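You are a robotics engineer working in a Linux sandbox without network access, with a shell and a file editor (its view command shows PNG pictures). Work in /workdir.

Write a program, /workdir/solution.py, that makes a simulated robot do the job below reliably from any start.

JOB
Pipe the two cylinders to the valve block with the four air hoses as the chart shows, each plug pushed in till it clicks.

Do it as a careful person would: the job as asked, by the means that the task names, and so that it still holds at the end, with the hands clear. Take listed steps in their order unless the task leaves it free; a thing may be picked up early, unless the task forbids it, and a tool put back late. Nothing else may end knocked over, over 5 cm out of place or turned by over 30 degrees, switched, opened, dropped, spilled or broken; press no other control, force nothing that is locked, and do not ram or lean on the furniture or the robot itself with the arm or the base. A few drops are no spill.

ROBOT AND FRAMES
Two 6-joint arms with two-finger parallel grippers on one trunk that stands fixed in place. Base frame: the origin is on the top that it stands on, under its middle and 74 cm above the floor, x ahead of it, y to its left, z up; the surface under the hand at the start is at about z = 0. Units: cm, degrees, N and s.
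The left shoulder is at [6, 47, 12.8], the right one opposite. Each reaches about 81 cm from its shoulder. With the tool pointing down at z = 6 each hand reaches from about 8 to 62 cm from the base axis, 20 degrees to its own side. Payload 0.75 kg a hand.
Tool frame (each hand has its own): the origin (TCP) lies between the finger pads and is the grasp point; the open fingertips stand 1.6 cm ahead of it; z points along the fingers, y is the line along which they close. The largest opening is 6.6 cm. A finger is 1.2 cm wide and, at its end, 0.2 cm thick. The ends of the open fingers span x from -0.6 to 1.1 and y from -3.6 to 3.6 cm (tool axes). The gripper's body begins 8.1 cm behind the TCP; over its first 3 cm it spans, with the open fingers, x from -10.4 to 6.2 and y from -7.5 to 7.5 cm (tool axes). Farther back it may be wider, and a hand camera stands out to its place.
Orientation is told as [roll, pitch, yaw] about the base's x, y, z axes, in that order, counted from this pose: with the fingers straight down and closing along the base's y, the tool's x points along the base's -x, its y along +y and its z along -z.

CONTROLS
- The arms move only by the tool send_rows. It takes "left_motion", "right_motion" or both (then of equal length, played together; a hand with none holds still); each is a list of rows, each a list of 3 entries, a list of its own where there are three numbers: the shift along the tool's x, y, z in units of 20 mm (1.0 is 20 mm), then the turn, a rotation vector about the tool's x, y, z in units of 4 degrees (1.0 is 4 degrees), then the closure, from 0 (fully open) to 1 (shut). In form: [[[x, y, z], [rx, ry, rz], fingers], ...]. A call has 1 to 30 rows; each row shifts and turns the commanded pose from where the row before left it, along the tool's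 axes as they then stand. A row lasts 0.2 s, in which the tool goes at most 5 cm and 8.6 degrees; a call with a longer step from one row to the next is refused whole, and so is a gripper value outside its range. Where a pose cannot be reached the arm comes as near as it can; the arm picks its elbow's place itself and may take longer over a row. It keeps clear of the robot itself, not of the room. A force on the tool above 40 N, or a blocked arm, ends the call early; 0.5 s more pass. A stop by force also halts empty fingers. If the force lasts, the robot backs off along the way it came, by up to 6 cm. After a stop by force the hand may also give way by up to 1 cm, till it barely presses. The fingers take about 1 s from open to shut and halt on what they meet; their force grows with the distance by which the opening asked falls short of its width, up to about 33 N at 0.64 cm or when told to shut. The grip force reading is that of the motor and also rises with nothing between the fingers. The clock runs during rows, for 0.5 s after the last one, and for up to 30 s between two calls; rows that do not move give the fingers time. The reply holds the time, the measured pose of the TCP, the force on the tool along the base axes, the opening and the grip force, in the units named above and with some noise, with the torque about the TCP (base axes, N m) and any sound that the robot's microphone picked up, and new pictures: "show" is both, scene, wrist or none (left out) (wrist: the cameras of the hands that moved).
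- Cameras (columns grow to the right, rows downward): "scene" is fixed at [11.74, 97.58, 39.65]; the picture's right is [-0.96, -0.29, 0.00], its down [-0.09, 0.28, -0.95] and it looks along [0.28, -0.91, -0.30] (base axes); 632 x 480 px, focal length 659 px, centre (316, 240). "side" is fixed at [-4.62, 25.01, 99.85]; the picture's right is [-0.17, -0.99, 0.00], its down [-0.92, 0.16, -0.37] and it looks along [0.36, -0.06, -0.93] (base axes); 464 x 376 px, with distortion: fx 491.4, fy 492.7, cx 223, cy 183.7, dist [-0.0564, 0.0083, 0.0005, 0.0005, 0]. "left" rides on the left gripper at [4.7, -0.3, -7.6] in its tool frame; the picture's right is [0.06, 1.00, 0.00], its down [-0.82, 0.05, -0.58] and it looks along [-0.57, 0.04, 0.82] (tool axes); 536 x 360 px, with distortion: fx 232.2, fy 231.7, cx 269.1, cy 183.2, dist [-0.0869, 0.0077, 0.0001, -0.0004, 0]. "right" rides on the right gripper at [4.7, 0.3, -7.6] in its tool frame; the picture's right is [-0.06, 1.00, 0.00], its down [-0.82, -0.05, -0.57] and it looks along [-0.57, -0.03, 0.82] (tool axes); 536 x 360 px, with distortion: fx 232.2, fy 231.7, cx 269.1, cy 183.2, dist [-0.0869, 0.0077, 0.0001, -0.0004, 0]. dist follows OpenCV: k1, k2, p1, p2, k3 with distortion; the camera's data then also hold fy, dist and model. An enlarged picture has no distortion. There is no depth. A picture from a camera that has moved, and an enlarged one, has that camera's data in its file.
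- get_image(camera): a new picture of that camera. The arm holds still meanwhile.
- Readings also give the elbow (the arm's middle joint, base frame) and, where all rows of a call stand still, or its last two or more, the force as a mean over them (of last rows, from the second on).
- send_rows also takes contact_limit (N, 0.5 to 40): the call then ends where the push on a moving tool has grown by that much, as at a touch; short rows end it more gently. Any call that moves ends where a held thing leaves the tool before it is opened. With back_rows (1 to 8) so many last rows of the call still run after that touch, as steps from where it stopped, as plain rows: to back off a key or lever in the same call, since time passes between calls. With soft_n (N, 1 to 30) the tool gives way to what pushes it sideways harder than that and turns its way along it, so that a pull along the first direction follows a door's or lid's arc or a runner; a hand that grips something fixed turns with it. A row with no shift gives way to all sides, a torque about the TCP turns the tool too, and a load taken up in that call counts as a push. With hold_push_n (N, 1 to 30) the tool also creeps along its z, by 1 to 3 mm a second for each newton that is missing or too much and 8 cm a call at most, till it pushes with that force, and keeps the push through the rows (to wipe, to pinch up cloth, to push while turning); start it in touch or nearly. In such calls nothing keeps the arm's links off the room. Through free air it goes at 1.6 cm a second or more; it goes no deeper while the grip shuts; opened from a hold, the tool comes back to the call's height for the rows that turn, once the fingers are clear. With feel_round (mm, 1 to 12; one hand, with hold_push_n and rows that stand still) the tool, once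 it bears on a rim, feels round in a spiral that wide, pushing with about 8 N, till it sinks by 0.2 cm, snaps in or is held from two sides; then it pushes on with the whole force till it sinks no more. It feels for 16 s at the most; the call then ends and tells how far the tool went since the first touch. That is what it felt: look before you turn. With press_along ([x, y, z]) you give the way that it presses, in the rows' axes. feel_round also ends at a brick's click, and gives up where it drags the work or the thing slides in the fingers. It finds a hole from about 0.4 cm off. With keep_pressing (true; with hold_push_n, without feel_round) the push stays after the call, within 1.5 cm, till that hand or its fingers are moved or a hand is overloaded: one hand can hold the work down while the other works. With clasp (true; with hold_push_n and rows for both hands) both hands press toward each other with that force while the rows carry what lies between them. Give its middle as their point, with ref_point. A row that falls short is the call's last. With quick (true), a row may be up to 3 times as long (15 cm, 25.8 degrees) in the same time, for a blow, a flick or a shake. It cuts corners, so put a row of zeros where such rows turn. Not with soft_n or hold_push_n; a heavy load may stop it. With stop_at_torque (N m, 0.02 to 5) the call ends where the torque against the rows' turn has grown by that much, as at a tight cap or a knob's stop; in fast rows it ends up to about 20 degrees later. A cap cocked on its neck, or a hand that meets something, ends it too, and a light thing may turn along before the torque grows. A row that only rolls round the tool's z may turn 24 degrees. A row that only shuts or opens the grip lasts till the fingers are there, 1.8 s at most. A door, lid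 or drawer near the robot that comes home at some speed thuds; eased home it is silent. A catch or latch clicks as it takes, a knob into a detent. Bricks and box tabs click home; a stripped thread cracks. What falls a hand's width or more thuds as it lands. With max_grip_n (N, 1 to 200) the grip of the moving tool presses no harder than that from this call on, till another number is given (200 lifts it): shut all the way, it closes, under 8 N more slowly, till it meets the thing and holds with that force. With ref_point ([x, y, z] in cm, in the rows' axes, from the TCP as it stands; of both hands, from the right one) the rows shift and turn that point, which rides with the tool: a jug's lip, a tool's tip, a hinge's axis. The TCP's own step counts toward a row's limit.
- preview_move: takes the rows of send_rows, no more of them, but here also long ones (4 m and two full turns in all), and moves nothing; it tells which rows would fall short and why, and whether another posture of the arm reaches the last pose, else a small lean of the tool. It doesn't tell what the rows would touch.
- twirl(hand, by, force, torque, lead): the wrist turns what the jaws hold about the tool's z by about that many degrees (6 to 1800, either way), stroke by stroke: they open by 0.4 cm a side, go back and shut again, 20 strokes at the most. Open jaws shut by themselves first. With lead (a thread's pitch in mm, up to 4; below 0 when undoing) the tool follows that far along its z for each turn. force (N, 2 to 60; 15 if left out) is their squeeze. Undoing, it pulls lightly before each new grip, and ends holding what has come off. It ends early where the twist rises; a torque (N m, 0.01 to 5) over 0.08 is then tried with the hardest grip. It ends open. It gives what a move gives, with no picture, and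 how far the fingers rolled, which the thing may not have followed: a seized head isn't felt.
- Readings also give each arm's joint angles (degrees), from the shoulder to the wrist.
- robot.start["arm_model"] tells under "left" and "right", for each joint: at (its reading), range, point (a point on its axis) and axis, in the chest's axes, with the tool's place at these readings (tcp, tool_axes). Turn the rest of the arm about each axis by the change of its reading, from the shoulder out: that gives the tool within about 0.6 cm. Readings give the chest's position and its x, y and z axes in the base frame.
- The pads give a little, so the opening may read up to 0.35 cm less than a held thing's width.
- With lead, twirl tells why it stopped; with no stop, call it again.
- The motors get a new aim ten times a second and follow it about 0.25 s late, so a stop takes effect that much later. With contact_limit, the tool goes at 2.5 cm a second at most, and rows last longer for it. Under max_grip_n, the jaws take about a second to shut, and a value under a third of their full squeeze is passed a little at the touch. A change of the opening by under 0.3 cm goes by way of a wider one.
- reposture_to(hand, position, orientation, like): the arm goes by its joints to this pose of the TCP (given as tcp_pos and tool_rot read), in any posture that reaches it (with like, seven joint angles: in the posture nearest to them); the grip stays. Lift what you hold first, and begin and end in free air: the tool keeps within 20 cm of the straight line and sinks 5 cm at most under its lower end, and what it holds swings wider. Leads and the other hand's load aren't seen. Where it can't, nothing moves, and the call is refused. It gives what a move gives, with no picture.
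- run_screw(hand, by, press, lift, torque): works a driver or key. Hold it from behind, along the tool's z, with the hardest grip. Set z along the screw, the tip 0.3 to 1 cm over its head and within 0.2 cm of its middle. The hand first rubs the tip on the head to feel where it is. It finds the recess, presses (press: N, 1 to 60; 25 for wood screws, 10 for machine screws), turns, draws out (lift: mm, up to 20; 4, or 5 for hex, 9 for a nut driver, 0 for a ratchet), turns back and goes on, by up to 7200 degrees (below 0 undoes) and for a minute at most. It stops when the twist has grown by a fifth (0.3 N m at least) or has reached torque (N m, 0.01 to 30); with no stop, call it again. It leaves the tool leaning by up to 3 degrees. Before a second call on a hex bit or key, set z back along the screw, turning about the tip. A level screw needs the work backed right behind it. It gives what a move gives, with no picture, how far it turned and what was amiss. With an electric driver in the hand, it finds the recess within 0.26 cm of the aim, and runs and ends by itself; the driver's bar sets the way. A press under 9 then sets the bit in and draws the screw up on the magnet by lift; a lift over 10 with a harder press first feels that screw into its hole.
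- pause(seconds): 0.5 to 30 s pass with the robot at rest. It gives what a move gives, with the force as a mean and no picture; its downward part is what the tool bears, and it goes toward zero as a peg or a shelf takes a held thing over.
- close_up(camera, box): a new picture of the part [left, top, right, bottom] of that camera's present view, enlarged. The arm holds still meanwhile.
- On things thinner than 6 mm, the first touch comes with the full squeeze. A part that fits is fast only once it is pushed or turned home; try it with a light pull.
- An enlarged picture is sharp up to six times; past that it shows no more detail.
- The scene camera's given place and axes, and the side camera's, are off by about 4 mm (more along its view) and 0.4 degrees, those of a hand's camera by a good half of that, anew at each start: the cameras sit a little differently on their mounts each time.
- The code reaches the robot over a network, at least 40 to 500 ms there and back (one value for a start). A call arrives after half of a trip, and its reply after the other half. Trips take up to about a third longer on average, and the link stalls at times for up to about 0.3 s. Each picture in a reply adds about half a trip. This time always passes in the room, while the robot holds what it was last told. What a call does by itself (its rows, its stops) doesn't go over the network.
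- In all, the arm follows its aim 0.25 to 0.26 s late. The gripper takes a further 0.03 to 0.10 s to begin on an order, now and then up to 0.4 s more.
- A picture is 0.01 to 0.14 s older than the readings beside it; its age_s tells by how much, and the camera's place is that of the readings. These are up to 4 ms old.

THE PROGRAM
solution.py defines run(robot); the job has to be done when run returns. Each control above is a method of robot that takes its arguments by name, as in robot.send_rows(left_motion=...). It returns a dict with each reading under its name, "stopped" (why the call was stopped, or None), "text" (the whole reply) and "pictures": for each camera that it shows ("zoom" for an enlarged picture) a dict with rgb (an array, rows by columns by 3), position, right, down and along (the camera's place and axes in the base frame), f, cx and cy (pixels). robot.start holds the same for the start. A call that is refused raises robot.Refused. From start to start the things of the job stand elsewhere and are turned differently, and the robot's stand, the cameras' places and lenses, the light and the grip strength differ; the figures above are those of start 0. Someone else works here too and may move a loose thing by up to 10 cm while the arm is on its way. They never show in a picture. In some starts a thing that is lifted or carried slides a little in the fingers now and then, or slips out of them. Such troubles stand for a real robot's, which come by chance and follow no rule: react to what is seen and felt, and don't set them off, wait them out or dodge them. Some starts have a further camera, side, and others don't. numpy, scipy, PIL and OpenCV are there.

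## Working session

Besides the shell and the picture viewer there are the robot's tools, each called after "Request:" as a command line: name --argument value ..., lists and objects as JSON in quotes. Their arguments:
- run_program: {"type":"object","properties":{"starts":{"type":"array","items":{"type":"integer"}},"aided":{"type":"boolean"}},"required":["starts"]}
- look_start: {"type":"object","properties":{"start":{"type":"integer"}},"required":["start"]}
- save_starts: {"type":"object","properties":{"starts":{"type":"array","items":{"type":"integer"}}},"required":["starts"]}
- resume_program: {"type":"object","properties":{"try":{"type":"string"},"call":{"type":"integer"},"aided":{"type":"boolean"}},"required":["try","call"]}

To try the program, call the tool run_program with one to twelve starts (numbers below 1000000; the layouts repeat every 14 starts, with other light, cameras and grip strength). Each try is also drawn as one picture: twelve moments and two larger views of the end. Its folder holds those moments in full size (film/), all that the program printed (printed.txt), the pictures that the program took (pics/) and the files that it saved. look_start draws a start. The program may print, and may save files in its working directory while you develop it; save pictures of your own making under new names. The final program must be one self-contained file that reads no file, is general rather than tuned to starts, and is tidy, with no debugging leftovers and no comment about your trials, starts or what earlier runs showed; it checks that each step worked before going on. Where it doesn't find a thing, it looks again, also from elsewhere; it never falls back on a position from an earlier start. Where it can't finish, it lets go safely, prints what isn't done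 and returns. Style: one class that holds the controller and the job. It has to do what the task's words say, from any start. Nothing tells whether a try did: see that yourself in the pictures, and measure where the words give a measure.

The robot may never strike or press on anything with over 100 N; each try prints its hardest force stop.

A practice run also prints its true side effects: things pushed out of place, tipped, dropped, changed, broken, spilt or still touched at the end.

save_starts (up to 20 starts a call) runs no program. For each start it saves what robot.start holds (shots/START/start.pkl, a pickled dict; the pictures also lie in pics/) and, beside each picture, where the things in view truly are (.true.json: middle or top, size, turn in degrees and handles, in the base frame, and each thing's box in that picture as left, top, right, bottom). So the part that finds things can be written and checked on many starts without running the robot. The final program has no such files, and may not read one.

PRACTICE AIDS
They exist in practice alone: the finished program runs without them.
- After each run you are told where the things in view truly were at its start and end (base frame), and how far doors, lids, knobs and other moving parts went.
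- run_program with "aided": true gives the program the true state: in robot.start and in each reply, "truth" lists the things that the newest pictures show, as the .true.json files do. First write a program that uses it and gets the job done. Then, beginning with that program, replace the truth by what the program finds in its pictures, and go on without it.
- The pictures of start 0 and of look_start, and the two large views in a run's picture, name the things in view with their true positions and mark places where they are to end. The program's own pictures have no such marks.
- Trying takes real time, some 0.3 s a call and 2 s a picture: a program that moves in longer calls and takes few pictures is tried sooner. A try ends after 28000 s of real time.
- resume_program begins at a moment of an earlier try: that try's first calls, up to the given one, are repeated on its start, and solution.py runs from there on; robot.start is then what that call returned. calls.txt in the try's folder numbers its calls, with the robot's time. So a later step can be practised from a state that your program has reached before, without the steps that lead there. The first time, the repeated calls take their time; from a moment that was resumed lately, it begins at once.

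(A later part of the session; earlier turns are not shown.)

```bash
cd /workdir/dev; cat p1_geo.py; cat devlog.py
```

```text
from collections import Counter
from contextlib import suppress
from itertools import product
from types import SimpleNamespace

import cv2
import numpy as np
from scipy import ndimage
from scipy.optimize import least_squares, linear_sum_assignment
from scipy.spatial.transform import Rotation

UP = np.array([0.0, 0.0, 1.0])
COLOURS = ('black', 'blue', 'red', 'yellow')

# The plate, in its own frame: the origin lies on the table under the middle of the valve row.
PORTS = {'1': (0, 5.4), '2': (0, 1.8), '3': (0, -1.8), '4': (0, -5.4),
         'LID DOWN': (5.6, 16.5), 'LID UP': (-0.8, 16.5),
         'LIFT DOWN': (5.6, -16.5), 'LIFT UP': (-0.8, -16.5)}
PORT_TOP = 4.6
# From right to left, so that the hand, which comes from the left, keeps out of the finished loops.
ORDER = ('LIFT DOWN', '4', '2', 'LIFT UP', '1', 'LID DOWN', 'LID UP', '3')
FITTINGS = np.array(
    [[-5.3, 9.7, -23, 23, 0, 0.8], [-2.8, 6.3, -7.6, 7.6, 0, 3.8], [3, 6.2, -6.6, 6.6, 0, 5],
     [2.4, 3.6, -9.8, 9.8, 1.6, 2.8]]
    + [box for y in (-16.5, 16.5) for box in ([-4, 7.6, y - 1.6, y + 1.6, 0, 3.9],
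                                              [7.6, 10.2, y - 0.6, y + 0.6, 1.6, 2.8])]
    + [[x - 0.9, x + 0.9, y - 0.9, y + 0.9, 0, PORT_TOP] for x, y in PORTS.values()])

# Turned parts as (place along the axis, radius). A plug's axis runs from its middle to its pin.
BARREL = ((1.235, 0.555), (1.15, 0.632), (-1.16, 0.632), (-1.36, 0.485))
PIN = ((2.21, 0.15), (1.98, 0.27), (1.235, 0.27))
FERRULE = ((-1.36, 0.41), (-2.16, 0.29))
COLLAR = ((0, 0.72), (-0.06, 0.828), (-0.3, 0.828))
MOUTH = ((0, 0.395),)
PLUG_RADIUS, PLUG_HALF, HOSE_RADIUS, HOSE_LENGTH = 0.65, 2.2, 0.3, 42

# The chart: its lower edge ahead of the valve row, its size, and each port's dot as (to the left, up the board).
CHART_EDGE, CHART_HALF_WIDTH, CHART_LENGTH, CHART_LEAN = 25.2, 21.0, 30.5, 31
CHART_DOTS = {'1': (4.55, 16.25), '2': (1.55, 16.25), '3': (-1.55, 16.25), '4': (-4.55, 16.25),
              'LID DOWN': (13.8, 21), 'LID UP': (13.8, 15.5), 'LIFT DOWN': (-13.8, 21), 'LIFT UP': (-13.8, 15.5)}

# The arms.
SHOULDERS = {'left': np.array([6.0, 47.0, 12.8]), 'right': np.array([6.0, -47.0, 12.8])}
UPPER_ARM, FOREARM, HAND, ELBOW_OFFSET = 30.585, 30.0, 19.97, 11.227
JOINT_LOW = np.array([-175, -104, 2, -175, -105, -175.0])
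JOINT_HIGH = np.array([175, 70, 178, 175, 126, 175.0])
JOINT_PLAY = np.array([0.12, 0.5, 0.3, 0, 0, 0])
JOINT_SLIGHT = np.array([0.04, 0.15, 0.07, 0, 0, 0])
JOINT_STIFFNESS = np.array([1.0, 3.5, 3.5, 0.95, 2.8, 1.0])  # N m per degree
FLANGE = np.array([[0, 0, 1.0], [0, 1, 0], [-1, 0, 0]])
FINGERS_DOWN = np.diag([-1.0, 1.0, -1.0])
FULL_OPENING = 6.6
GRIP_ANGLE = 60
GRIP_AHEAD = 1.2
FINGERTIPS = np.array([[0.88, -3.3, 1.6], [0.88, 3.3, 1.6]])
FINGER_SECTIONS = ((1.6, -0.6, 0.9, 0, 0.2), (0.4, -0.8, 1.2, 0, 0.8), (-1, -1.1, 1.5, 0.1, 1.4),
                   (-2.5, -1.4, 1.9, 0.3, 2), (-4, -1.8, 2.3, 0.5, 2.4), (-5.5, -2, 2.6, 0.7, 2.6),
                   (-7, -1.5, 1.5, 0.8, 2.6))
HAND_BOXES = (((-2.2, 2.4), (-7.5, 7.5), (-10.8, -8.1), (3, 9, 2)), ((4, 6.2), (-1.2, 1.2), (-9.6, -7.5), (2, 2, 2)),
              ((-10.4, -4), (-2.3, 2.3), (-12.5, -8.6), (4, 3, 2)), ((-2.7, 2.7), (-3, 3), (-21, -13), (2, 2, 3)))

HELD_ALONG = np.array([np.sin(np.radians(GRIP_ANGLE)), 0, np.cos(np.radians(GRIP_ANGLE))])
HELD_CENTRE = UP * GRIP_AHEAD + HELD_ALONG * 0.15
TRAVEL_HEIGHT = 21
ATTEMPTS = 9
# On the plate: what lies right of WORK_EDGE is not part of the job; finished loops hang right of LOOPS_EDGE.
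WORK_EDGE, LOOPS_EDGE = -34, 9
PULL_ANGLE, TOW_HEIGHT = 10, 2.5

# Poses to look from: the tool's place on the plate, with its yaw, tilt and roll.
PLATE_SPOTS = ((22, 17), (28, 17), (17, 20), (24, 27), (26, 7), (34, 17))
RIGHT_PLATE_POSES = ((0, -13, 27, 10, 5, 15), (3, -10, 24, 10, 0, 35), (-2, -10, 28, 20, 0, 25))
CALIBRATION_POSES = {'left': ((3, 9, 20, 10, -10, 30), (3, -6, 20, 0, 0, 20), (3, 1, 20, 5, -5, -25),
                              (5, 4, 22, -45, -10, -25), (-5, 9, 23, -30, 30, 20), (-12, 10, 29, -40, 30, 25)),
                     'right': ((1, -15, 27, 0, 5, 10), (9, -16, 27, 0, -10, 45), (1, -12, 25, 5, 10, 40),
                               (3, -11, 21, 15, 0, 45), (2, -14, 25, 50, 5, 30))}
CHART_POSES = ((2, 3, 25, 0, 70), (0, 14, 26, -25, 60), (6, 0, 27, 0, 62), (4, 8, 23, -12, 68))
EDGE_POSES = ((10, -5, 24, -35, 12), (15, 24, 27, 0, 0))
CATCH_POSES = ((6, -2, 0, 0), (9, -2, 0, 8), (9, 2, -35, 15), (12, 5, -40, 25), (14, 8, -40, 35))
CHECK_HEADINGS = (-45, -80, -20, -110, 20, -135)
SURVEY_POSES = ((13, 19, 29, 0, 0), (14, 31, 27, 0, 0), (14, 4, 27, 0, 0), (2, 16, 30, 0, -5), (4, -4, 28, 0, -5),
                (20, 28, 26, 20, 10), (-6, 4, 30, 0, -10), (12, -12, 25, -20, 5))


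# Geometry

def unit(v):
    return np.asarray(v, float) / np.linalg.norm(v)


def turn(axis, degrees=1.0):
    return Rotation.from_rotvec(np.asarray(axis, float) * np.radians(degrees)).as_matrix()


def spin(axis, degrees):
    """Rotation about base axis 0, 1 or 2."""
    c, s = np.cos(np.radians(degrees)), np.sin(np.radians(degrees))
    i, j = (axis + 1) % 3, (axis + 2) % 3
    m = np.eye(3)
    m[i, i], m[i, j], m[j, i], m[j, j] = c, -s, s, c
    return m


def turn_between(a, b):
    """Rotation vector in degrees, about the axes of a, that turns a into b."""
    return Rotation.from_matrix(a.T @ b).as_rotvec(degrees=True)


def angle_between(a, b):
    return np.degrees(np.arccos(np.clip(unit(a) @ unit(b), -1, 1)))


def level(degrees):
    return spin(2, degrees)[:, 0]


def heading_of(v):
    return np.degrees(np.arctan2(v[1], v[0]))


def frame_of(along, across):
    across = unit(across - along * (across @ along))
    return np.array([along, across, np.cross(along, across)]).T


def grip_axes(along, across, angle=GRIP_ANGLE):
    """Tool axes that hold a plug pointing along, with the jaws closing across it."""
    return frame_of(along, across) @ spin(1, 90 - angle)


def tool_axes(yaw, tilt, roll=0):
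    """Fingers that lean by tilt from straight down toward the heading yaw."""
    return spin(2, yaw) @ spin(1, -tilt) @ spin(0, roll) @ FINGERS_DOWN


def box_corners(box):
    return lattice(box[0:2], box[2:4], box[4:6], (2, 2, 2))


def poses_between(start, end, step, degrees=6):
    twist = turn_between(start[1], end[1])
    count = int(np.ceil(max(1, np.linalg.norm(end[0] - start[0]) / step, np.linalg.norm(twist) / degrees)))
    return [(start[0] + (end[0] - start[0]) * t, start[1] @ turn(twist, t)) for t in np.arange(1, count + 1) / count]


def lattice(x, y, z, counts):
    spans = [np.linspace(*span, n) for span, n in zip((x, y, z), counts)]
    return np.array(np.meshgrid(*spans)).reshape(3, -1).T


def turned(profile):
    """Points on the surface of a turned part."""
    angles = np.linspace(0, 2 * np.pi, 48, endpoint=False)
    return np.vstack([np.c_[np.full(48, s), r * np.cos(angles), r * np.sin(angles)] for s, r in profile])


def finger_points(opening):
    """The corners of the two fingers, in the tool's frame."""
    return np.array([[[x, side * (opening / 2 + y), z] for z, x0, x1, y0, y1 in FINGER_SECTIONS
                      for x in (x0, x1) for y in (y0, y1)] for side in (-1, 1)])
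import sys,pickle,inspect,os
from p4_job import *
np.set_printoptions(precision=2,suppress=True,linewidth=170,legacy='1.25')
SKIP={'call','send','follow','line','shift','grip','nudge','travel','look','<lambda>','<genexpr>','<listcomp>'}
def overlay(v,fits,txt):
    im=np.clip((np.maximum(v.rgb,0)/255)**.7*255,0,255).astype(np.uint8).copy()
    for f in fits:
        for h in f.hulls: cv2.polylines(im,[(h*16).astype(np.int32)],True,(0,255,0),1,cv2.LINE_AA,4)
    cv2.putText(im,txt,(3,15),0,.5,(255,0,255),2);return im
class Logged:
    MAXT=8;MAXC=750
    log=[];fits=[]
    def note(s,*w,view=None,fits=()):
        print('    >',*w)
        if w[0]=='TROUBLE':
            s.ntr=getattr(s,'ntr',0)+1
            if s.ntr>=s.MAXT: raise KeyboardInterrupt
        if view is not None: s.fits.append((len(s.log),w[0],cv2.imencode('.jpg',overlay(view,fits,f'{len(s.log)} {w[0]}')[...,::-1])[1]))
    def call(s,name,**k):
        st=[];f=sys._getframe(1)
        while f:
            if f.f_code.co_name not in SKIP and '/dev/' in f.f_code.co_filename: st.append(f.f_code.co_name)
            f=f.f_back
        if len(s.log)>s.MAXC: raise KeyboardInterrupt
        o=super().call(name,**k);o=dict(o);o['tag']='<'.join(st[:2]);o['call']=name;o['args']=k;o['cal']=s.calibration;o['seated']=dict(s.seated);o['chart']=s.chart;o['side']=s.side;s.log.append(o)
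        ex=[l[:70] for l in o['text'].split('\n') if l.startswith(('heard','the left tool went'))]
        if 'left_tcp_pos' in o and name!='get_image':
            p,R=s.pose();print(len(s.log),o['tag'],o['time'],((p-s.origin)@s.plate_axes),'F',o[s.side+'_ft_force'],'w',o[s.side+'_gripper_width'],'R'*(s.side=='right'),(o['stopped'] or '')[:90],ex or '')
        else:
            T=o.get('truth') or [];P=s.where(HELD_CENTRE);tr=[t for t in T if t['name'].endswith('plug') and 'hose' in t['name']]
            ch=[(t['centre'],t['yaw']) for t in T if t['name']=='air line chart' and (abs(t['yaw']+90)>.5 or abs(t['centre'][1]-15)>.3)]
            row=min((18.3,23.3,28.3),key=lambda r:abs(r-s.origin[0]));P=(P-s.origin)@s.plate_axes
            tr=sorted(((t['name'].split()[0],(np.array(t['centre'])-[row,15,0]).round(1),t['tilt']) for t in tr),key=lambda t:np.linalg.norm(t[1]-P))[:1]
            print(len(s.log),'PIC',o['tag'],*tr,ch or '',ex or '')
        return o
    def go(s):
        s.log.clear();s.fits.clear();out=sys.stdout;sys.stdout=open('trace.txt','w',buffering=1)
        try: s.run()
        except KeyboardInterrupt: print('ABORT')
        finally: sys.stdout=out;print(''.join([l[:150] for l in open('trace.txt') if any(w in l for w in('TROUBLE','DONE','ABORT','Not done'))][-6:]));pickle.dump(s.log,open('log.pkl','wb'));pickle.dump(s.fits,open('fits.pkl','wb'))
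class X(Logged,Job): pass
```

```bash
cd /workdir/dev; cat p2_see.py
```

```text
from p1_geo import *


# Pictures. A view holds a white-balanced picture, its lens, and the camera's place and axes.

def camera_pose(picture):
    u, _, v = np.linalg.svd(np.array([picture['right'], picture['down'], picture['along']]).T)
    return np.array(picture['position'], float), u @ v


def bent(view, flat):
    k1, k2 = view.bend[:2]
    square = np.minimum((flat ** 2).sum(-1, keepdims=True), 4)
    return flat * (1 + square * (k1 + square * k2))


def project(view, points):
    local = (points - view.place) @ view.axes
    return bent(view, local[..., :2] / np.maximum(local[..., 2:], 0.1)) * view.focal + view.middle


def sight(view, pixels):
    """Directions in which the pixels look."""
    flat = seen = (pixels - view.middle) / view.focal
    for _ in range(12):
        flat = flat + seen - bent(view, flat)
    rays = np.concatenate([flat, np.ones_like(flat[..., :1])], -1) @ view.axes.T
    return rays / np.linalg.norm(rays, axis=-1, keepdims=True)


def on_plane(view, pixels, point, normal=UP):
    rays = sight(view, pixels)
    return view.place + rays * ((point - view.place) @ normal / (rays @ normal))[..., None]


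def sample(image, pixels):
    """The image's values at a two-dimensional array of pixels."""
    return cv2.remap(image, pixels.astype(np.float32), None, cv2.INTER_LINEAR, borderMode=cv2.BORDER_REPLICATE)


def in_picture(view, pixels, margin=0):
    return ((pixels >= margin) & (pixels <= np.array(view.rgb.shape[1::-1]) - 1 - margin)).all(-1)


def grey_gains(rgb):
    """The factors that take the colour cast out of a picture of mostly grey things."""
    logs = np.log(rgb[::2, ::2].reshape(-1, 3) + 2.0)
    logs = logs[(logs.mean(1) > np.log(55)) & (logs.max(1) < np.log(250))]
    casts = logs - logs.mean(1, keepdims=True)
    cast = np.median(casts, 0)
    for _ in range(3):
        off = np.linalg.norm(casts - cast, axis=1)
        cast = casts[off <= np.percentile(off, 60)].mean(0)
    return np.exp(-cast).astype(np.float32)


def tint(rgb, colour):
    """How much each pixel has of a colour: as a level that mixes linearly, and as a likeness from 0 to 1."""
    r, g, b = np.moveaxis(rgb, -1, 0)
    if colour == 'black':
        bright = rgb.max(-1)
        grey = np.clip(2 - (bright - rgb.min(-1)) / (0.25 * bright + 8), 0, 1)
        return -bright, np.clip(1.9 - bright / (0.42 * np.percentile(bright, 75) + 5), 0, 1) * grey
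    amount, purity, full = {'red': (r - (g + b) / 2, r - np.maximum(g, b) - abs(g - b), 0.3),
                            'yellow': ((r + g) / 2 - b, np.minimum(r, g) - b - abs(r - g) / 2, 0.35),
                            'blue': (b - r, np.minimum(b - r, 2 * (g - r)), 0.4)}[colour]
    return amount, np.clip(purity / (rgb.max(-1) + 8) / full * 1.3 - 0.3, 0, 1)


def outline(view, place_points, part, spacing=3.0):
    """Points on the silhouette of a turned part, in its own frame, with their outward normals in the picture."""
    points = turned(part)
    pixels = project(view, place_points(points))
    hull = cv2.convexHull(pixels.astype(np.float32), returnPoints=False).ravel()
    hull = np.r_[hull, hull[0]]
    sides = np.diff(pixels[hull], axis=0)
    lengths = np.linalg.norm(sides, axis=1) + 1e-9
    ends = np.r_[0, np.cumsum(lengths)]
    stops = np.linspace(0, ends[-1], int(np.clip(ends[-1] / spacing, 12, 300)), endpoint=False)
    side = np.searchsorted(ends, stops, 'right') - 1
    share = ((stops - ends[side]) / lengths[side])[:, None]
    normals = sides[side, ::-1] * [1, -1] / lengths[side, None]
    return points[hull[side]] * (1 - share) + points[hull[side + 1]] * share, normals, pixels[hull]


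def outside(pixels, hulls, margin=2.0):
    return np.array([all(cv2.pointPolygonTest(hull.astype(np.float32), tuple(map(float, pixel)), True) < -margin
                         for hull in hulls) for pixel in pixels], bool)


def find_edges(amount, likeness, pixels, normals, reach, sign):
    """How far along each normal the best edge lies, and its strength. The tinted side is inside for sign 1,
    outside for sign -1; for sign 0 any edge counts."""
    steps = np.arange(-reach - 3, reach + 3.1, 0.5)
    across = pixels[:, None] + normals[:, None] * steps[:, None]
    aside = normals[:, None, ::-1] * [1, -1]
    levels, likes = (sum(sample(image, across + aside * k) for k in (-1, 0, 1)) / 3 for image in (amount, likeness))
    fall = levels[:, 3:-7] - levels[:, 7:-3]
    change = np.clip((likes[:, :-10] - likes[:, 10:]) * sign, 0, 1) if sign else np.ones_like(fall)
    fall = np.maximum(fall * sign, 0) if sign else abs(fall)
    rows = np.arange(len(pixels))
    peaks = (fall[:, 1:-1] >= fall[:, :-2]) & (fall[:, 1:-1] >= fall[:, 2:])
    best = 1 + (peaks * (np.sqrt(fall) * change)[:, 1:-1] / (1 + (steps[6:-6] / reach) ** 2)).argmax(1)
    before, at, after = (fall[rows, best + k] for k in (-1, 0, 1))
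    fine = np.clip((after - before) / (2 * np.maximum(2 * at - before - after, 1e-3)), -1, 1)
    strength = np.minimum(at / 12, 1) * np.minimum(change[rows, best] * 2, 1) * peaks[rows, best - 1]
    return steps[5 + best] + fine / 2, strength


def fit_parts(view, colour, parts, centre, frame, spread, start=np.zeros(5), reaches=(8, 5, 3, 2), hidden=()):
    """Fits turned parts, given as (profile, sign of the edge, weight), to the picture's edges. The five
    unknowns are shifts along the frame's axes and tilts about its last two; spread is how far each may be off."""
    amount, likeness = tint(view.rgb, colour)
    grey = view.rgb.mean(-1)

    def placed(x, points):
        return centre + (x[:3] + points @ turn([0, x[3], x[4]]).T) @ frame.T

    x = np.array(start, float)
    for reach in reaches:
        found, covers = [], list(hidden)
        for profile, sign, weight in parts:
            points, normals, hull = outline(view, lambda p: placed(x, p), profile)
            pixels = project(view, placed(x, points))
            offsets, strength = find_edges(amount if sign else grey, likeness, pixels, normals, reach, sign)
            shown = in_picture(view, pixels, 4) & outside(pixels, hidden if sign else covers)
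            found.append((points, normals, pixels + normals * offsets[:, None], strength * shown * weight))
            covers.append(hull)
        points, normals, edges, weights = (np.concatenate(column) for column in zip(*found))

        def misses(x):
            return ((project(view, placed(x, points)) - edges) * normals).sum(1)

        for _ in range(4):
            miss = misses(x)
            trust = np.sqrt(weights / (1 + (miss / (0.25 * reach)) ** 2)) / 0.9
            pull = 1 / spread / np.sqrt(1 + (x / spread / 2) ** 2)
            slopes = np.array([(misses(x + d) - miss) * 1e3 for d in np.eye(5) / 1e3]).T
            x = x - np.linalg.lstsq(np.vstack([slopes * trust[:, None], np.diag(pull)]),
                                    np.r_[miss * trust, x * pull], rcond=None)[0]
    agree = (weights * (abs(misses(x)) < 1.2))[:len(found[0][0])]
    return SimpleNamespace(centre=placed(x, np.zeros(3)), along=frame @ turn([0, x[3], x[4]])[:, 0],
                           support=agree.mean(), hulls=covers[len(hidden):], dbg=(edges, weights, misses(x)))


def edge_steps(view, image, profile, centre, frame, trials, margin):
    """For each trial pose, given as for fit_parts: by how much the image falls across the part's silhouette."""
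    points, normals, _ = outline(view, lambda p: centre + p @ frame.T, profile, 6)
    turns = Rotation.from_rotvec(trials[:, 2:] * [0, 1, 1], degrees=True).as_matrix()
    pixels = project(view, centre + (trials[:, None, :3] + points @ turns.transpose(0, 2, 1)) @ frame.T)
    return sample(image, pixels - normals * margin) - sample(image, pixels + normals * margin)


def best_start(view, colour, profile, centre, frame, trials):
    """The trial pose whose silhouette best encloses the colour."""
    likeness = cv2.GaussianBlur(tint(view.rgb, colour)[1], (0, 0), 1.5)
    return trials[edge_steps(view, likeness, profile, centre, frame, trials, 3).mean(1).argmax()]


def best_dark_start(view, centre, frame, trials):
    """The trial pose that best tells a black plug from its shadow: by sharp edges and the bright ferrule."""
    light = cv2.GaussianBlur(np.log(view.rgb.mean(-1) + 12), (0, 0), 1.0)
    scores = sum(np.clip(edge_steps(view, light * sign, profile, centre, frame, trials, 2.5), 0, 0.3).mean(1) * weight
                 for profile, sign, weight in ((BARREL, -1, 1), (FERRULE, 1, 0.7)))
    return trials[scores.argmax()]


def trial_poses(*spans):
    return np.array(np.meshgrid(*spans)).reshape(5, -1).T.astype(float)


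def fit_held_plug(view, colour, centre, along):
    """The plug between the fingers. The view, the expected pose and the result are in the tool's frame."""
    frame = frame_of(along, np.eye(3)[1])
    trials = trial_poses(np.arange(-1.6, 1.61, 0.08), np.arange(-0.2, 0.21, 0.1), np.arange(-0.9, 0.91, 0.3), (-20, 0, 20), 0)
    start = best_start(view, colour, BARREL, centre, frame, trials)
    return fit_parts(view, colour, ((BARREL, 1, 1), (FERRULE, 0, 0.5), (PIN, 0, 0.5)), centre, frame,
                     np.array([1, 0.1, 0.5, 5, 2]), start * [1, 1, 1, 0.5, 1])


def fit_port(view, top, doubt, hidden=()):
    """The middle of the port that is expected at top."""
    frame = frame_of(UP, np.cross(UP, top - view.place))
    span = np.linspace(-doubt, doubt, int(doubt * 20) + 1)
    start = best_start(view, 'blue', COLLAR, top, frame, trial_poses(span, span, 0, 0, 0))
    return fit_parts(view, 'blue', ((COLLAR, 1, 1), (MOUTH, -1, 1)), top, frame,
                     np.array([0.1, 0.25, 0.2, 0.3, 0.3]), start, hidden=hidden)


def fit_lying_plug(view, colour, centre, along, doubt, hidden=()):
    """The loose plug that is expected at centre, seen from above."""
    frame = frame_of(along, np.cross(UP, along))
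    if colour == 'black':
        span = np.arange(-doubt - 0.5, doubt + 0.5, 0.06)
        start = best_dark_start(view, centre, frame, trial_poses(span, span, 0, 0, np.arange(-18, 19, 4.5)))
    else:
        span = np.linspace(-doubt, doubt, 13)
        start = best_start(view, colour, BARREL, centre, frame, trial_poses(span, span, 0, 0, np.arange(-18, 19, 6)))
    return fit_parts(view, colour, ((BARREL, 1, 1), (FERRULE, 0, 0.5), (PIN, 0, 0.3)), centre, frame,
                     np.array([1, 1, 0.4, 2, 10]), start, (4, 3, 2) if colour == 'black' else (8, 5, 3, 2), hidden)


def colour_over_port(view, colour, top, heights):
    """How much of a colour shows at these heights over a port, on the near side of the barrel that should stand in it."""
    frame = frame_of(UP, view.place - top)
    barrel = project(view, top + UP * 1.3 + turned(BARREL) @ -frame.T)
    port = fit_port(view, top, 0.3, [cv2.convexHull(barrel.astype(np.float32))])
    spots = np.array([[[height, 0.63, aside] for aside in np.linspace(-0.12, 0.12, 5)] for height in heights])
    return sample(tint(view.rgb, colour)[1], project(view, port.centre + spots @ frame.T)).mean(1)


def covered(view, solids, grow=0):
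    """A picture that is 1 where one of the convex solids shows."""
    mask = np.zeros(view.rgb.shape[:2], np.uint8)
    for points in solids:
        ahead = points[(points - view.place) @ view.axes[:, 2] > 0.8]
        if len(ahead) > 2:
            pixels = np.clip(project(view, ahead), -5000, 5000).astype(np.int32)
            cv2.fillConvexPoly(mask, cv2.convexHull(pixels), 1)
    return cv2.dilate(mask, np.ones((2 * grow + 1,) * 2, np.uint8)).astype(np.float32)


def find_lying_plugs(view, colour, hidden, doubtful, cell=0.16):
    """Plugs of a colour on the table as (score, centre, along): a barrel with a hose at one end only.
    The picture is masked where hidden, and counts less where doubtful."""
    corner = np.r_[view.place[:2] - 36, PLUG_RADIUS]
    steps = np.arange(0, 72, cell)
    table = corner + np.stack([*np.meshgrid(steps, steps), np.zeros((len(steps),) * 2)], -1)
    pixels = project(view, table)
    slant = (table - view.place) @ view.axes
    shown = in_picture(view, pixels) & (slant[..., 2] > 0.55 * np.linalg.norm(slant, axis=-1))
    shown &= sample(hidden, pixels) < 0.5
    if not shown.any():
        return []
    flat = sample(view.rgb, pixels)
    amount, likeness = tint(flat, colour)
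    if colour == 'black':
        filled = np.where(shown, -amount, np.median(-amount[shown])).clip(0, 255).astype(np.uint8)
        amount, least, cut = 1 + amount / (cv2.medianBlur(filled, 45) + 1.0), 0.55, 0.6
        amount = ndimage.grey_closing(amount, 3)
        likeness = 1 - np.max([tint(flat, other)[1] for other in COLOURS[1:]], 0)
    else:
        likeness, least, cut = ndimage.maximum_filter(likeness, 3), 15, 0.45
    strongest = ndimage.maximum_filter(cv2.GaussianBlur(amount * likeness * shown, (0, 0), 1.5), 13)
    likeness = (np.clip((amount / np.maximum(strongest, least) - cut) / 0.25, 0, 1) * likeness * shown).astype(np.float32)
    global DBG; DBG = flat, likeness, corner
    blobs = cv2.GaussianBlur(likeness, (0, 0), 0.45 / cell)
    peaks = np.argwhere((blobs == ndimage.maximum_filter(blobs, 9)) & (blobs > 0.45))[:, ::-1]
    peaks = peaks[np.argsort(-blobs[peaks[:, 1], peaks[:, 0]])[:60]]
    shifts = (np.arange(-4, 5) + 1j * np.arange(-4, 5)[:, None]).ravel()
    headings = np.exp(1j * np.radians(np.arange(0, 360, 8)))
    found = []
    for peak in peaks:
        middles, ways = (a.reshape(-1, 1) for a in np.meshgrid(peak[0] + 1j * peak[1] + shifts, headings))

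        def seen(along, across):
            spots = middles + ways * (np.array(along)[:, None] + 1j * np.array(across)).ravel() / cell
            return sample(likeness, np.stack([spots.real, spots.imag], -1)).reshape(-1, len(along), len(across))

        def line(sign):
            return seen(sign * np.array([2.5, 3.0, 3.5, 4.0]), np.arange(-0.6, 0.61, 0.2)).max(2).mean(1)

        body = seen((-1.1, -0.7, -0.3, 0.2, 0.6, 1), (-0.42, 0, 0.42))
        barrel = np.min([part.mean((1, 2)) for part in (body[:, :3], body[:, 3:], body[..., ::2])], 0)
        beside = seen((-0.9, -0.3, 0.3, 0.9), (-1, 1)).mean((1, 2)) + seen((-1.8, 1.65), (-0.55, 0.55)).mean((1, 2))
        scores = barrel - 0.6 * beside + 0.25 * (line(-1) - line(1)) - 0.2 * seen((-1.8, -1.6), (-0.15, 0, 0.15)).min((1, 2))
        best = scores.argmax()
        middle, way = middles[best, 0] * cell, ways[best, 0]
        centre = corner + [middle.real, middle.imag, 0]
        score = scores[best] - 0.25 * sample(doubtful, project(view, centre[None, None]))[0, 0]
        found.append((score, centre, np.array([way.real, way.imag, 0])))
    found.sort(key=lambda plug: -plug[0])
    return [plug for k, plug in enumerate(found)
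            if plug[0] > 0.5 and all(np.linalg.norm(plug[1] - better[1]) > 1.2 for better in found[:k])]


def find_fingertips(brightest, expected):
    """The outer corners of the two open fingers, in a picture that holds each pixel's brightest value."""
    corners = []
    for (u, v), inward in zip(expected, (1, -1)):
        offsets = np.stack(np.meshgrid(np.arange(-22, 22, 0.25), np.arange(-22, 22, 0.25)), -1)
        patch = sample(brightest, offsets + [u, v])
        dark = patch < (np.percentile(patch, 8) + np.percentile(patch, 60)) / 2
        labels = ndimage.label(ndimage.binary_opening(dark, iterations=2))[0]
        finger = offsets[labels == np.bincount(labels[labels > 0]).argmax()]
        corners.append(finger[(finger @ [0.54 * inward, -0.84]).argmax()] + [u, v])
    return np.array(corners)


def find_rings(view):
    """Pixels of the holes in all blue rings. A hole shows as a gap in the blue or, in a small ring, as a dark spot."""
    r, b = view.rgb[..., 0], view.rgb[..., 2]
    blue, bright = (cv2.GaussianBlur(image, (0, 0), 0.6) for image in ((b - r) / (b + r + 30), b))
    dark = 1 - bright / (ndimage.grey_closing(bright, 9) + 1)
    holes = []
    for small, threshold in product((False, True), (0.2, 0.27, 0.14)):
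        labels = ndimage.label(blue > threshold)[0]
        for number, box in enumerate(ndimage.find_objects(labels), 1):
            ring = labels[box] == number
            disc = ndimage.binary_fill_holes(ring)
            gap = disc & ~ring
            if not 35 < disc.sum() < (250 if small else 3000) or gap.sum() > 0.35 * disc.sum():
                continue
            if small:
                depth = np.maximum(dark[box] - 0.2, 0) * ndimage.binary_erosion(disc)
            else:
                depth = np.maximum(0.9 * np.median(blue[box][ring]) - blue[box], 0) * ndimage.binary_dilation(gap) * disc
            pixels = np.argwhere(disc)
            short, long = 2 * np.sqrt(abs(np.linalg.eigvalsh(np.cov(pixels.T))))
            if not depth.any() or short < 0.4 * long or disc.sum() < 0.9 * np.pi * short * long:
                continue
            hole = np.array(ndimage.center_of_mass(depth))
            centred = np.linalg.norm(hole - pixels.mean(0)) < 0.45 * long
            hole = hole[::-1] + [box[1].start, box[0].start]
            if centred and all(np.linalg.norm(hole - other) > 5 for other in holes):
                holes.append(hole)
    return np.array(holes).reshape(-1, 2)


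def match_pattern(seen, model, most_turn, most_shift, tolerance):
    """Pairs (model index, seen index) for the similarity that lays most model points on seen ones."""
    seen, model = seen[:, 0] + 1j * seen[:, 1], model[:, 0] + 1j * model[:, 1]
    best, pairs = 0, []
    for a, b in zip(*np.triu_indices(len(model), 1)):
        for i, j in zip(*np.nonzero(~np.eye(len(seen), dtype=bool))):
            scale = (seen[j] - seen[i]) / (model[b] - model[a])
            shift = abs(seen[i] - model[a])
            if abs(np.log(abs(scale) + 1e-9)) > 0.25 or abs(np.angle(scale, deg=True)) > most_turn or shift > most_shift:
                continue
            gaps = abs((seen[i] + (model - model[a]) * scale)[:, None] - seen)
            allowed = tolerance + 0.08 * np.minimum(abs(model - model[a]), abs(model - model[b]))
            score = np.maximum(1 - (gaps.min(1) / allowed) ** 2, 0).sum() - 0.3 * shift / most_shift
            if score > best:
                best = score
                pairs = [(k, n) for k, n in enumerate(gaps.argmin(1))
                         if gaps[k, n] < allowed[k] and gaps[:, n].argmin() == k]
    return pairs
```

```bash
cd /workdir/dev; cat p3_arm.py
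```

```text
from p2_see import *


class Arm:
    """Drives the left arm and does the job. Poses are true ones: the readings corrected by the calibration."""

    def __init__(self, robot, side='left', other=None):
        self.robot, self.side, self.shoulder = robot, side, SHOULDERS[side]
        self.sign = np.sign(self.shoulder[1])
        self.other = other or type(self)(robot, 'right', self)
        self.troubles = RuntimeError, robot.Refused
        self.now = robot.start
        self.closure = 0.0
        self.lag = np.zeros(6)
        self.body = np.vstack([lattice(*box) for box in HAND_BOXES])
        picture = robot.start['pictures'][self.side]
        self.gains = grey_gains(picture['rgb'])
        place, axes = self.reading()
        camera_place, camera_axes = camera_pose(picture)
        self.told_mount = axes.T @ (camera_place - place), axes.T @ camera_axes
        self.sightings = []
        self.fingertips = None
        self.adopt(np.r_[np.zeros(11), 23, 15, 0])
        self.chart = np.array([CHART_EDGE, 0, 0])
        self.wanted, self.seated = {}, {}
        self.held = None
        self.tried = []
        self.clicks = self.pops = 0

    def note(self, *words):
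        pass

    # Kinematics

    def forward(self, q):
        base = spin(2, -q[0])
        elbow = self.shoulder + (base @ spin(1, q[1] + ELBOW_OFFSET))[:, 2] * UPPER_ARM
        fore = base @ spin(1, q[1] + q[2] - 90)
        axes = fore @ spin(0, -q[3]) @ spin(1, q[4]) @ spin(0, -q[5]) @ FLANGE
        return elbow + fore[:, 0] * FOREARM + axes[:, 2] * HAND, axes

    def inverse(self, place, axes):
        """Joint angles for a pose, with the wrist bent forward."""
        wrist = place - axes[:, 2] * HAND - self.shoulder
        far = np.clip(np.linalg.norm(wrist), 1, UPPER_ARM + FOREARM - 1e-3)
        swing = heading_of(wrist)
        rise = 90 - angle_between(wrist, UP)
        upper = np.degrees(np.arccos((UPPER_ARM ** 2 + far ** 2 - FOREARM ** 2) / (2 * UPPER_ARM * far)))
        lower = np.degrees(np.arccos((FOREARM ** 2 + far ** 2 - UPPER_ARM ** 2) / (2 * FOREARM * far)))
        lift = 90 - rise - upper - ELBOW_OFFSET
        m = (spin(2, swing) @ spin(1, lower - rise)).T @ axes @ FLANGE.T
        return np.array([-swing, lift, lower - rise + 90 - lift, -np.degrees(np.arctan2(m[1, 0], -m[2, 0])),
                         np.degrees(np.arccos(np.clip(m[0, 0], -1, 1))), -np.degrees(np.arctan2(m[0, 1], m[0, 2]))])

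    def carry_wrist(self, q, place, point=np.zeros(3)):
        """The first three joints that bring a point of the tool to place while the wrist's joints stay as in q."""
        def where(angles):
            tcp, axes = self.forward(angles)
            return tcp + axes @ point

        q = q.copy()
        for _ in range(12):
            here = where(q)
            miss = place - here
            if miss @ miss < 1e-5:
                break
            slope = np.array([(where(q + d) - here) * 10 for d in np.eye(6)[:3] / 10]).T
            q[:3] += np.clip(np.linalg.solve(slope.T @ slope + 1e-4 * np.eye(3), slope.T @ miss), -10, 10)
        return q

    # Moving

    def call(self, name, **arguments):
        reply = getattr(self.robot, name)(**arguments)
        if self.side + '_tcp_pos' in reply:
            before = self.other.joints()
            self.now = self.other.now = reply
            self.other.lag = self.other.lag + before - self.other.joints()
        for line in reply['text'].splitlines():
            if line.startswith('heard'):
                self.clicks += 'snap' in line
                self.pops += 'pop' in line
        return reply

    def reading(self):
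        axes = Rotation.from_euler('xyz', self.now[self.side + '_tool_rot'], degrees=True).as_matrix()
        return np.array(self.now[self.side + '_tcp_pos']), axes @ FINGERS_DOWN

    def joints(self):
        return self.inverse(*self.reading()) + self.offsets

    def pose(self):
        return self.forward(self.joints())

    def force(self):
        return np.array(self.now[self.side + '_ft_force'])

    def opening(self):
        return self.now[self.side + '_gripper_width']

    def posture(self, place, axes):
        """The joint angles for a pose, or None where it is not within easy reach."""
        q = self.inverse(place, axes)
        read = q - self.offsets
        wrist = place - axes[:, 2] * HAND - self.shoulder
        easy = ((read > JOINT_LOW + 4).all() and (read < JOINT_HIGH - 3).all() and read[2] > 24 and read[4] > 18
                and np.hypot(*wrist[:2]) > 12)
        return q if easy else None

    def send(self, poses, **options):
        place, axes = self.reading()
        rows = []
        for goal in poses:
            for next_place, next_axes in poses_between((place, axes), goal, 4.8, 24 if options.get('quick') else 8.4):
                rows.append([(axes.T @ (next_place - place) / 2).tolist(),
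                             (turn_between(axes, next_axes) / 4).tolist(), self.closure])
                place, axes = next_place, next_axes
        for first in range(0, len(rows), 30):
            reply = self.call('send_rows', **{self.side + '_motion': rows[first:first + 30]}, **options)
            if reply['stopped']:
                self.lag = np.zeros(6)
                raise RuntimeError(reply['stopped'])
        return reply

    def follow(self, postures, **options):
        """Runs through postures. A joint that turns back is first led across the play of its friction.
        The lag is how far each joint's command lies ahead of the joint."""
        last = self.joints()
        play = before = np.clip(self.lag, -JOINT_PLAY, JOINT_PLAY)
        aims = []
        for q in postures:
            play = np.where(abs(q - last) > 0.03, np.sign(q - last) * JOINT_PLAY, play)
            aims.append(self.forward(q - self.offsets + play - before))
            last = q
        reply = self.send(aims, **options)
        self.lag = self.lag + play - before + last - self.joints() if len(aims) == 1 else play
        return reply

    def lead(self, lag):
        """Sets how far each joint's command lies ahead of the joint."""
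        q = self.joints()
        self.send([self.forward(q - self.offsets + lag - self.lag)])
        self.lag = q + lag - self.joints()

    def relax(self):
        self.lead(np.zeros(6))

    def line(self, place, axes=None, step=3.0, **options):
        start = self.pose()
        postures = [self.inverse(*pose) for pose in poses_between(start, (place, start[1] if axes is None else axes), step)]
        if min(q[4] for q in postures) < 10:
            raise RuntimeError('the wrist would come too straight on the way')
        return self.follow(postures, **options)

    def shift(self, by, **options):
        return self.line(self.pose()[0] + by, **options)

    def grip(self, opening):
        self.closure = 1 - opening / FULL_OPENING
        return self.follow([self.joints()])

    def where(self, point):
        place, axes = self.pose()
        return place + axes @ point

    def nudge(self, point, by):
        """A small move of a point of the tool. The wrist, whose joints stick and slip, is left as it is."""
        q = self.joints()
        change = self.carry_wrist(q, self.where(point) + by, point) - q
        return self.follow([q + change * (abs(change) > JOINT_SLIGHT)])

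    def dip(self, point):
        """How a point of the tool moves, and the shoulder turns, for 1 cm that the shoulder alone lowers it."""
        change = np.eye(6)[1] / 10
        place, axes = self.forward(self.joints() + change)
        way = place + axes @ point - self.where(point)
        return way / -way[2], change / -way[2]

    def creep(self, point, target, height, within=0.06, tries=6):
        """Brings a point of the tool to a height from which the shoulder alone lowers it on to the target."""
        for _ in range(tries):
            way = self.dip(point)[0]
            miss = target - way * height - self.where(point)
            if np.linalg.norm(miss + way * miss[2]) < within and abs(miss[2]) < 0.1 + within:
                break
            self.nudge(point, miss * min(1, 1.5 / np.linalg.norm(miss)))

    def leg(self, start, end, arches):
        """Postures between two others: the wrist's joints turn evenly, the TCP runs straight or in an arch."""
        first, last = self.forward(start)[0], self.forward(end)[0]
        best = None
        for arch in arches:
            postures = [self.carry_wrist(start + (end - start) * t,
                                    first + (last - first) * t + UP * arch * min(1, 4 * t, 4 - 4 * t))
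                        for t in np.linspace(0, 1, 21)[1:]]
            free = min(min(self.room(*self.forward(q), 3)) for q in postures[1:-2])
            if not ((postures - self.offsets > JOINT_LOW) & (postures - self.offsets < JOINT_HIGH)).all():
                free -= 10
            if best is None or free > best[0] + 0.3:
                best = free, postures
            if free > 2:
                break
        if best[0] < 2: self.note('leg', round(best[0], 1), end.round())
        return best[1]

    def travel(self, *goals, arches=(0, 4, 8, 14), step=3.0):
        path = [self.joints()]
        for goal in goals:
            end = self.posture(*goal)
            if end is None:
                raise RuntimeError('a pose on the way is out of reach')
            path += self.leg(path[-1], end, arches)
        postures, last = [], self.forward(path[0])
        for a, b in zip(path, path[1:]):
            for t in np.arange(1, 13) / 12:
                q = a + (b - a) * t
                pose = self.forward(q)
                if np.linalg.norm(pose[0] - last[0]) > step or np.linalg.norm(turn_between(last[1], pose[1])) > 6:
                    postures.append(q)
                    last = pose
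        return self.follow(postures + [path[-1]])

    # Room to move

    def on_plate(self, x, y, z=0.0):
        return self.origin + self.plate_axes @ [x, y, z]

    def over_plate(self, x, y, z, yaw, tilt, roll=0):
        return self.on_plate(x, y, z), self.plate_axes @ tool_axes(yaw, tilt, roll)

    def reachable(self, spots):
        return (self.over_plate(*spot) for spot in spots if self.posture(*self.over_plate(*spot)) is not None)

    def port(self, name):
        return self.on_plate(*PORTS[name], PORT_TOP)

    def board(self):
        """The middle of the chart's lower edge, and its axes: backward, to the left and up the board."""
        return self.on_plate(*self.chart[:2]), self.plate_axes @ spin(2, self.chart[2]) @ spin(1, CHART_LEAN)

    def clearance(self, points):
        """Distance of each point from the fittings, the chart and the robot's own post and base."""
        local = (points - self.origin) @ self.plate_axes
        boxes = np.vstack([FITTINGS] + [[x - 0.7, x + 0.7, y - 0.7, y + 0.7, PORT_TOP, 9]
                                        for x, y in (PORTS[name] for name in self.seated)])
        out = np.maximum(boxes[:, 0::2] - local[:, None], local[:, None] - boxes[:, 1::2])
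        fittings = (np.linalg.norm(np.maximum(out, 0), axis=2) + np.minimum(out.max(2), 0)).min(1)
        place, axes = self.board()
        board = (points - place) @ axes
        chart = np.maximum.reduce([-board[:, 0], abs(board[:, 1]) - CHART_HALF_WIDTH, board[:, 2] - CHART_LENGTH])
        post = np.hypot(points[:, 0], points[:, 1]) - 6
        base = np.hypot(*(points - self.shoulder)[:, :2].T) - np.where(points[:, 2] < 10, 11, 7)
        return np.minimum.reduce([fittings, chart, post, base])

    def room(self, place, axes, opening):
        body = place + self.body @ axes.T
        fingers = place + finger_points(opening).reshape(-1, 3) @ axes.T
        return min(self.clearance(body).min(), body[:, 2].min()), self.clearance(fingers).min()

    # Looking and calibrating

    def look(self, at=None, times=1.0):
        """A view of the hand's camera, enlarged round a place where one is given."""
        if at is None:
            picture = self.call('get_image', camera=self.side)['pictures'][self.side]
        else:
            whole = self.placed(self.view_of(self.robot.start['pictures'][self.side]), self.joints() - self.offsets)
            size = np.array(whole.rgb.shape[1::-1])
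            half = size / times / 2
            middle = np.clip(project(whole, at), half, size - half)
            box = [int(edge) for edge in (*(middle - half), *(middle + half))]
            picture = self.call('close_up', camera=self.side, box=box)['pictures']['zoom']
        return self.view_of(picture)

    def view_of(self, picture):
        place, axes = camera_pose(picture)
        axes = axes @ self.told_mount[1].T
        view = SimpleNamespace(rgb=picture['rgb'] * self.gains, bend=picture.get('dist', (0, 0)),
                               focal=np.array([picture['f'], picture.get('fy', picture['f'])]),
                               middle=np.array([picture['cx'], picture['cy']]))
        return self.placed(view, self.inverse(place - axes @ self.told_mount[0], axes))

    def placed(self, view, read):
        place, axes = self.forward(read + self.offsets)
        return SimpleNamespace(**{**vars(view), 'read': read, 'tool': (place, axes),
                                  'place': place + axes @ self.mount[0], 'axes': axes @ self.mount[1]})

    def in_hand(self, view):
        return SimpleNamespace(**{**vars(view), 'place': self.mount[0], 'axes': self.mount[1]})

    def adopt(self, x):
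        """Takes a calibration: five joint offsets, the camera's shift and turn, the plate's place and yaw."""
        self.calibration = x
        self.offsets = np.r_[0, x[:5]]
        self.mount = self.told_mount[0] + x[5:8], turn(x[8:11]) @ self.told_mount[1]
        self.origin, self.plate_axes = np.r_[x[11:13], 0], spin(2, x[13])

    def calibrate(self):
        """Fits the calibration to all sightings and returns their typical miss in pixels."""
        spread = np.r_[0.7, 0.7, 4, 4, 4, [0.25] * 3, [0.3] * 3, 1e3, 1e3, 1e3]

        def misses(x):
            self.adopt(x)
            parts = [project(self.placed(view, view.read), np.array([self.port(name) for name in names])) - pixels
                     for view, names, pixels in self.sightings]
            if self.fingertips is not None:
                parts.append((project(self.in_hand(self.sightings[0][0]), FINGERTIPS) - self.fingertips) / 2)
            return np.concatenate(parts).ravel()

        fit = least_squares(lambda x: np.r_[misses(x) / 0.4, x / spread], self.calibration, loss='soft_l1', f_scale=2)
        return np.percentile(abs(misses(fit.x)), 75)

    def sight_ports(self, view):
        """Names the rings in a view and calibrates with them."""
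        first = not self.sightings
        pixels = find_rings(view)
        seen = on_plane(view, pixels, UP * PORT_TOP)
        pairs = match_pattern(seen, np.array([self.port(name) for name in PORTS]), *((60, 30) if first else (15, 6)), 0.5)
        if len(pairs) < (6 if first else 5):
            return False
        self.sightings.append((view, [list(PORTS)[k] for k, _ in pairs], pixels[[n for _, n in pairs]]))
        miss = self.calibrate()
        self.note('ports', len(pairs), round(miss, 2), self.calibration)
        return True

    def find_plate(self, poses):
        """Looks for the ports from these poses, then calibrates the arm on them from further ones."""
        self.closure, self.sightings, self.fingertips = 0.0, [], None
        self.adopt(np.r_[np.zeros(11), self.calibration[11:]])
        for pose in poses:
            self.travel(pose)
            view = self.look()
            gains = grey_gains(view.rgb)
            self.gains, view.rgb = self.gains * gains, view.rgb * gains
            if self.sight_ports(view):
                break
        else:
            raise RuntimeError('the plate was not found')
        brightest = view.rgb.max(-1)
        for pose in self.reachable(CALIBRATION_POSES[self.side]):
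            self.travel(pose, step=3.5)
            view = self.look()
            self.sight_ports(view)
            brightest = np.maximum(brightest, view.rgb.max(-1))
        self.fingertips = find_fingertips(brightest, project(self.in_hand(view), FINGERTIPS))
        miss = self.calibrate()
        self.note('calibrated', len(self.sightings), round(miss, 2), self.calibration)
        if len(self.sightings) < 3 or miss > 1.5:
            self.sightings = []
            raise RuntimeError(f'the {self.side} arm could not be calibrated on the ports')
```

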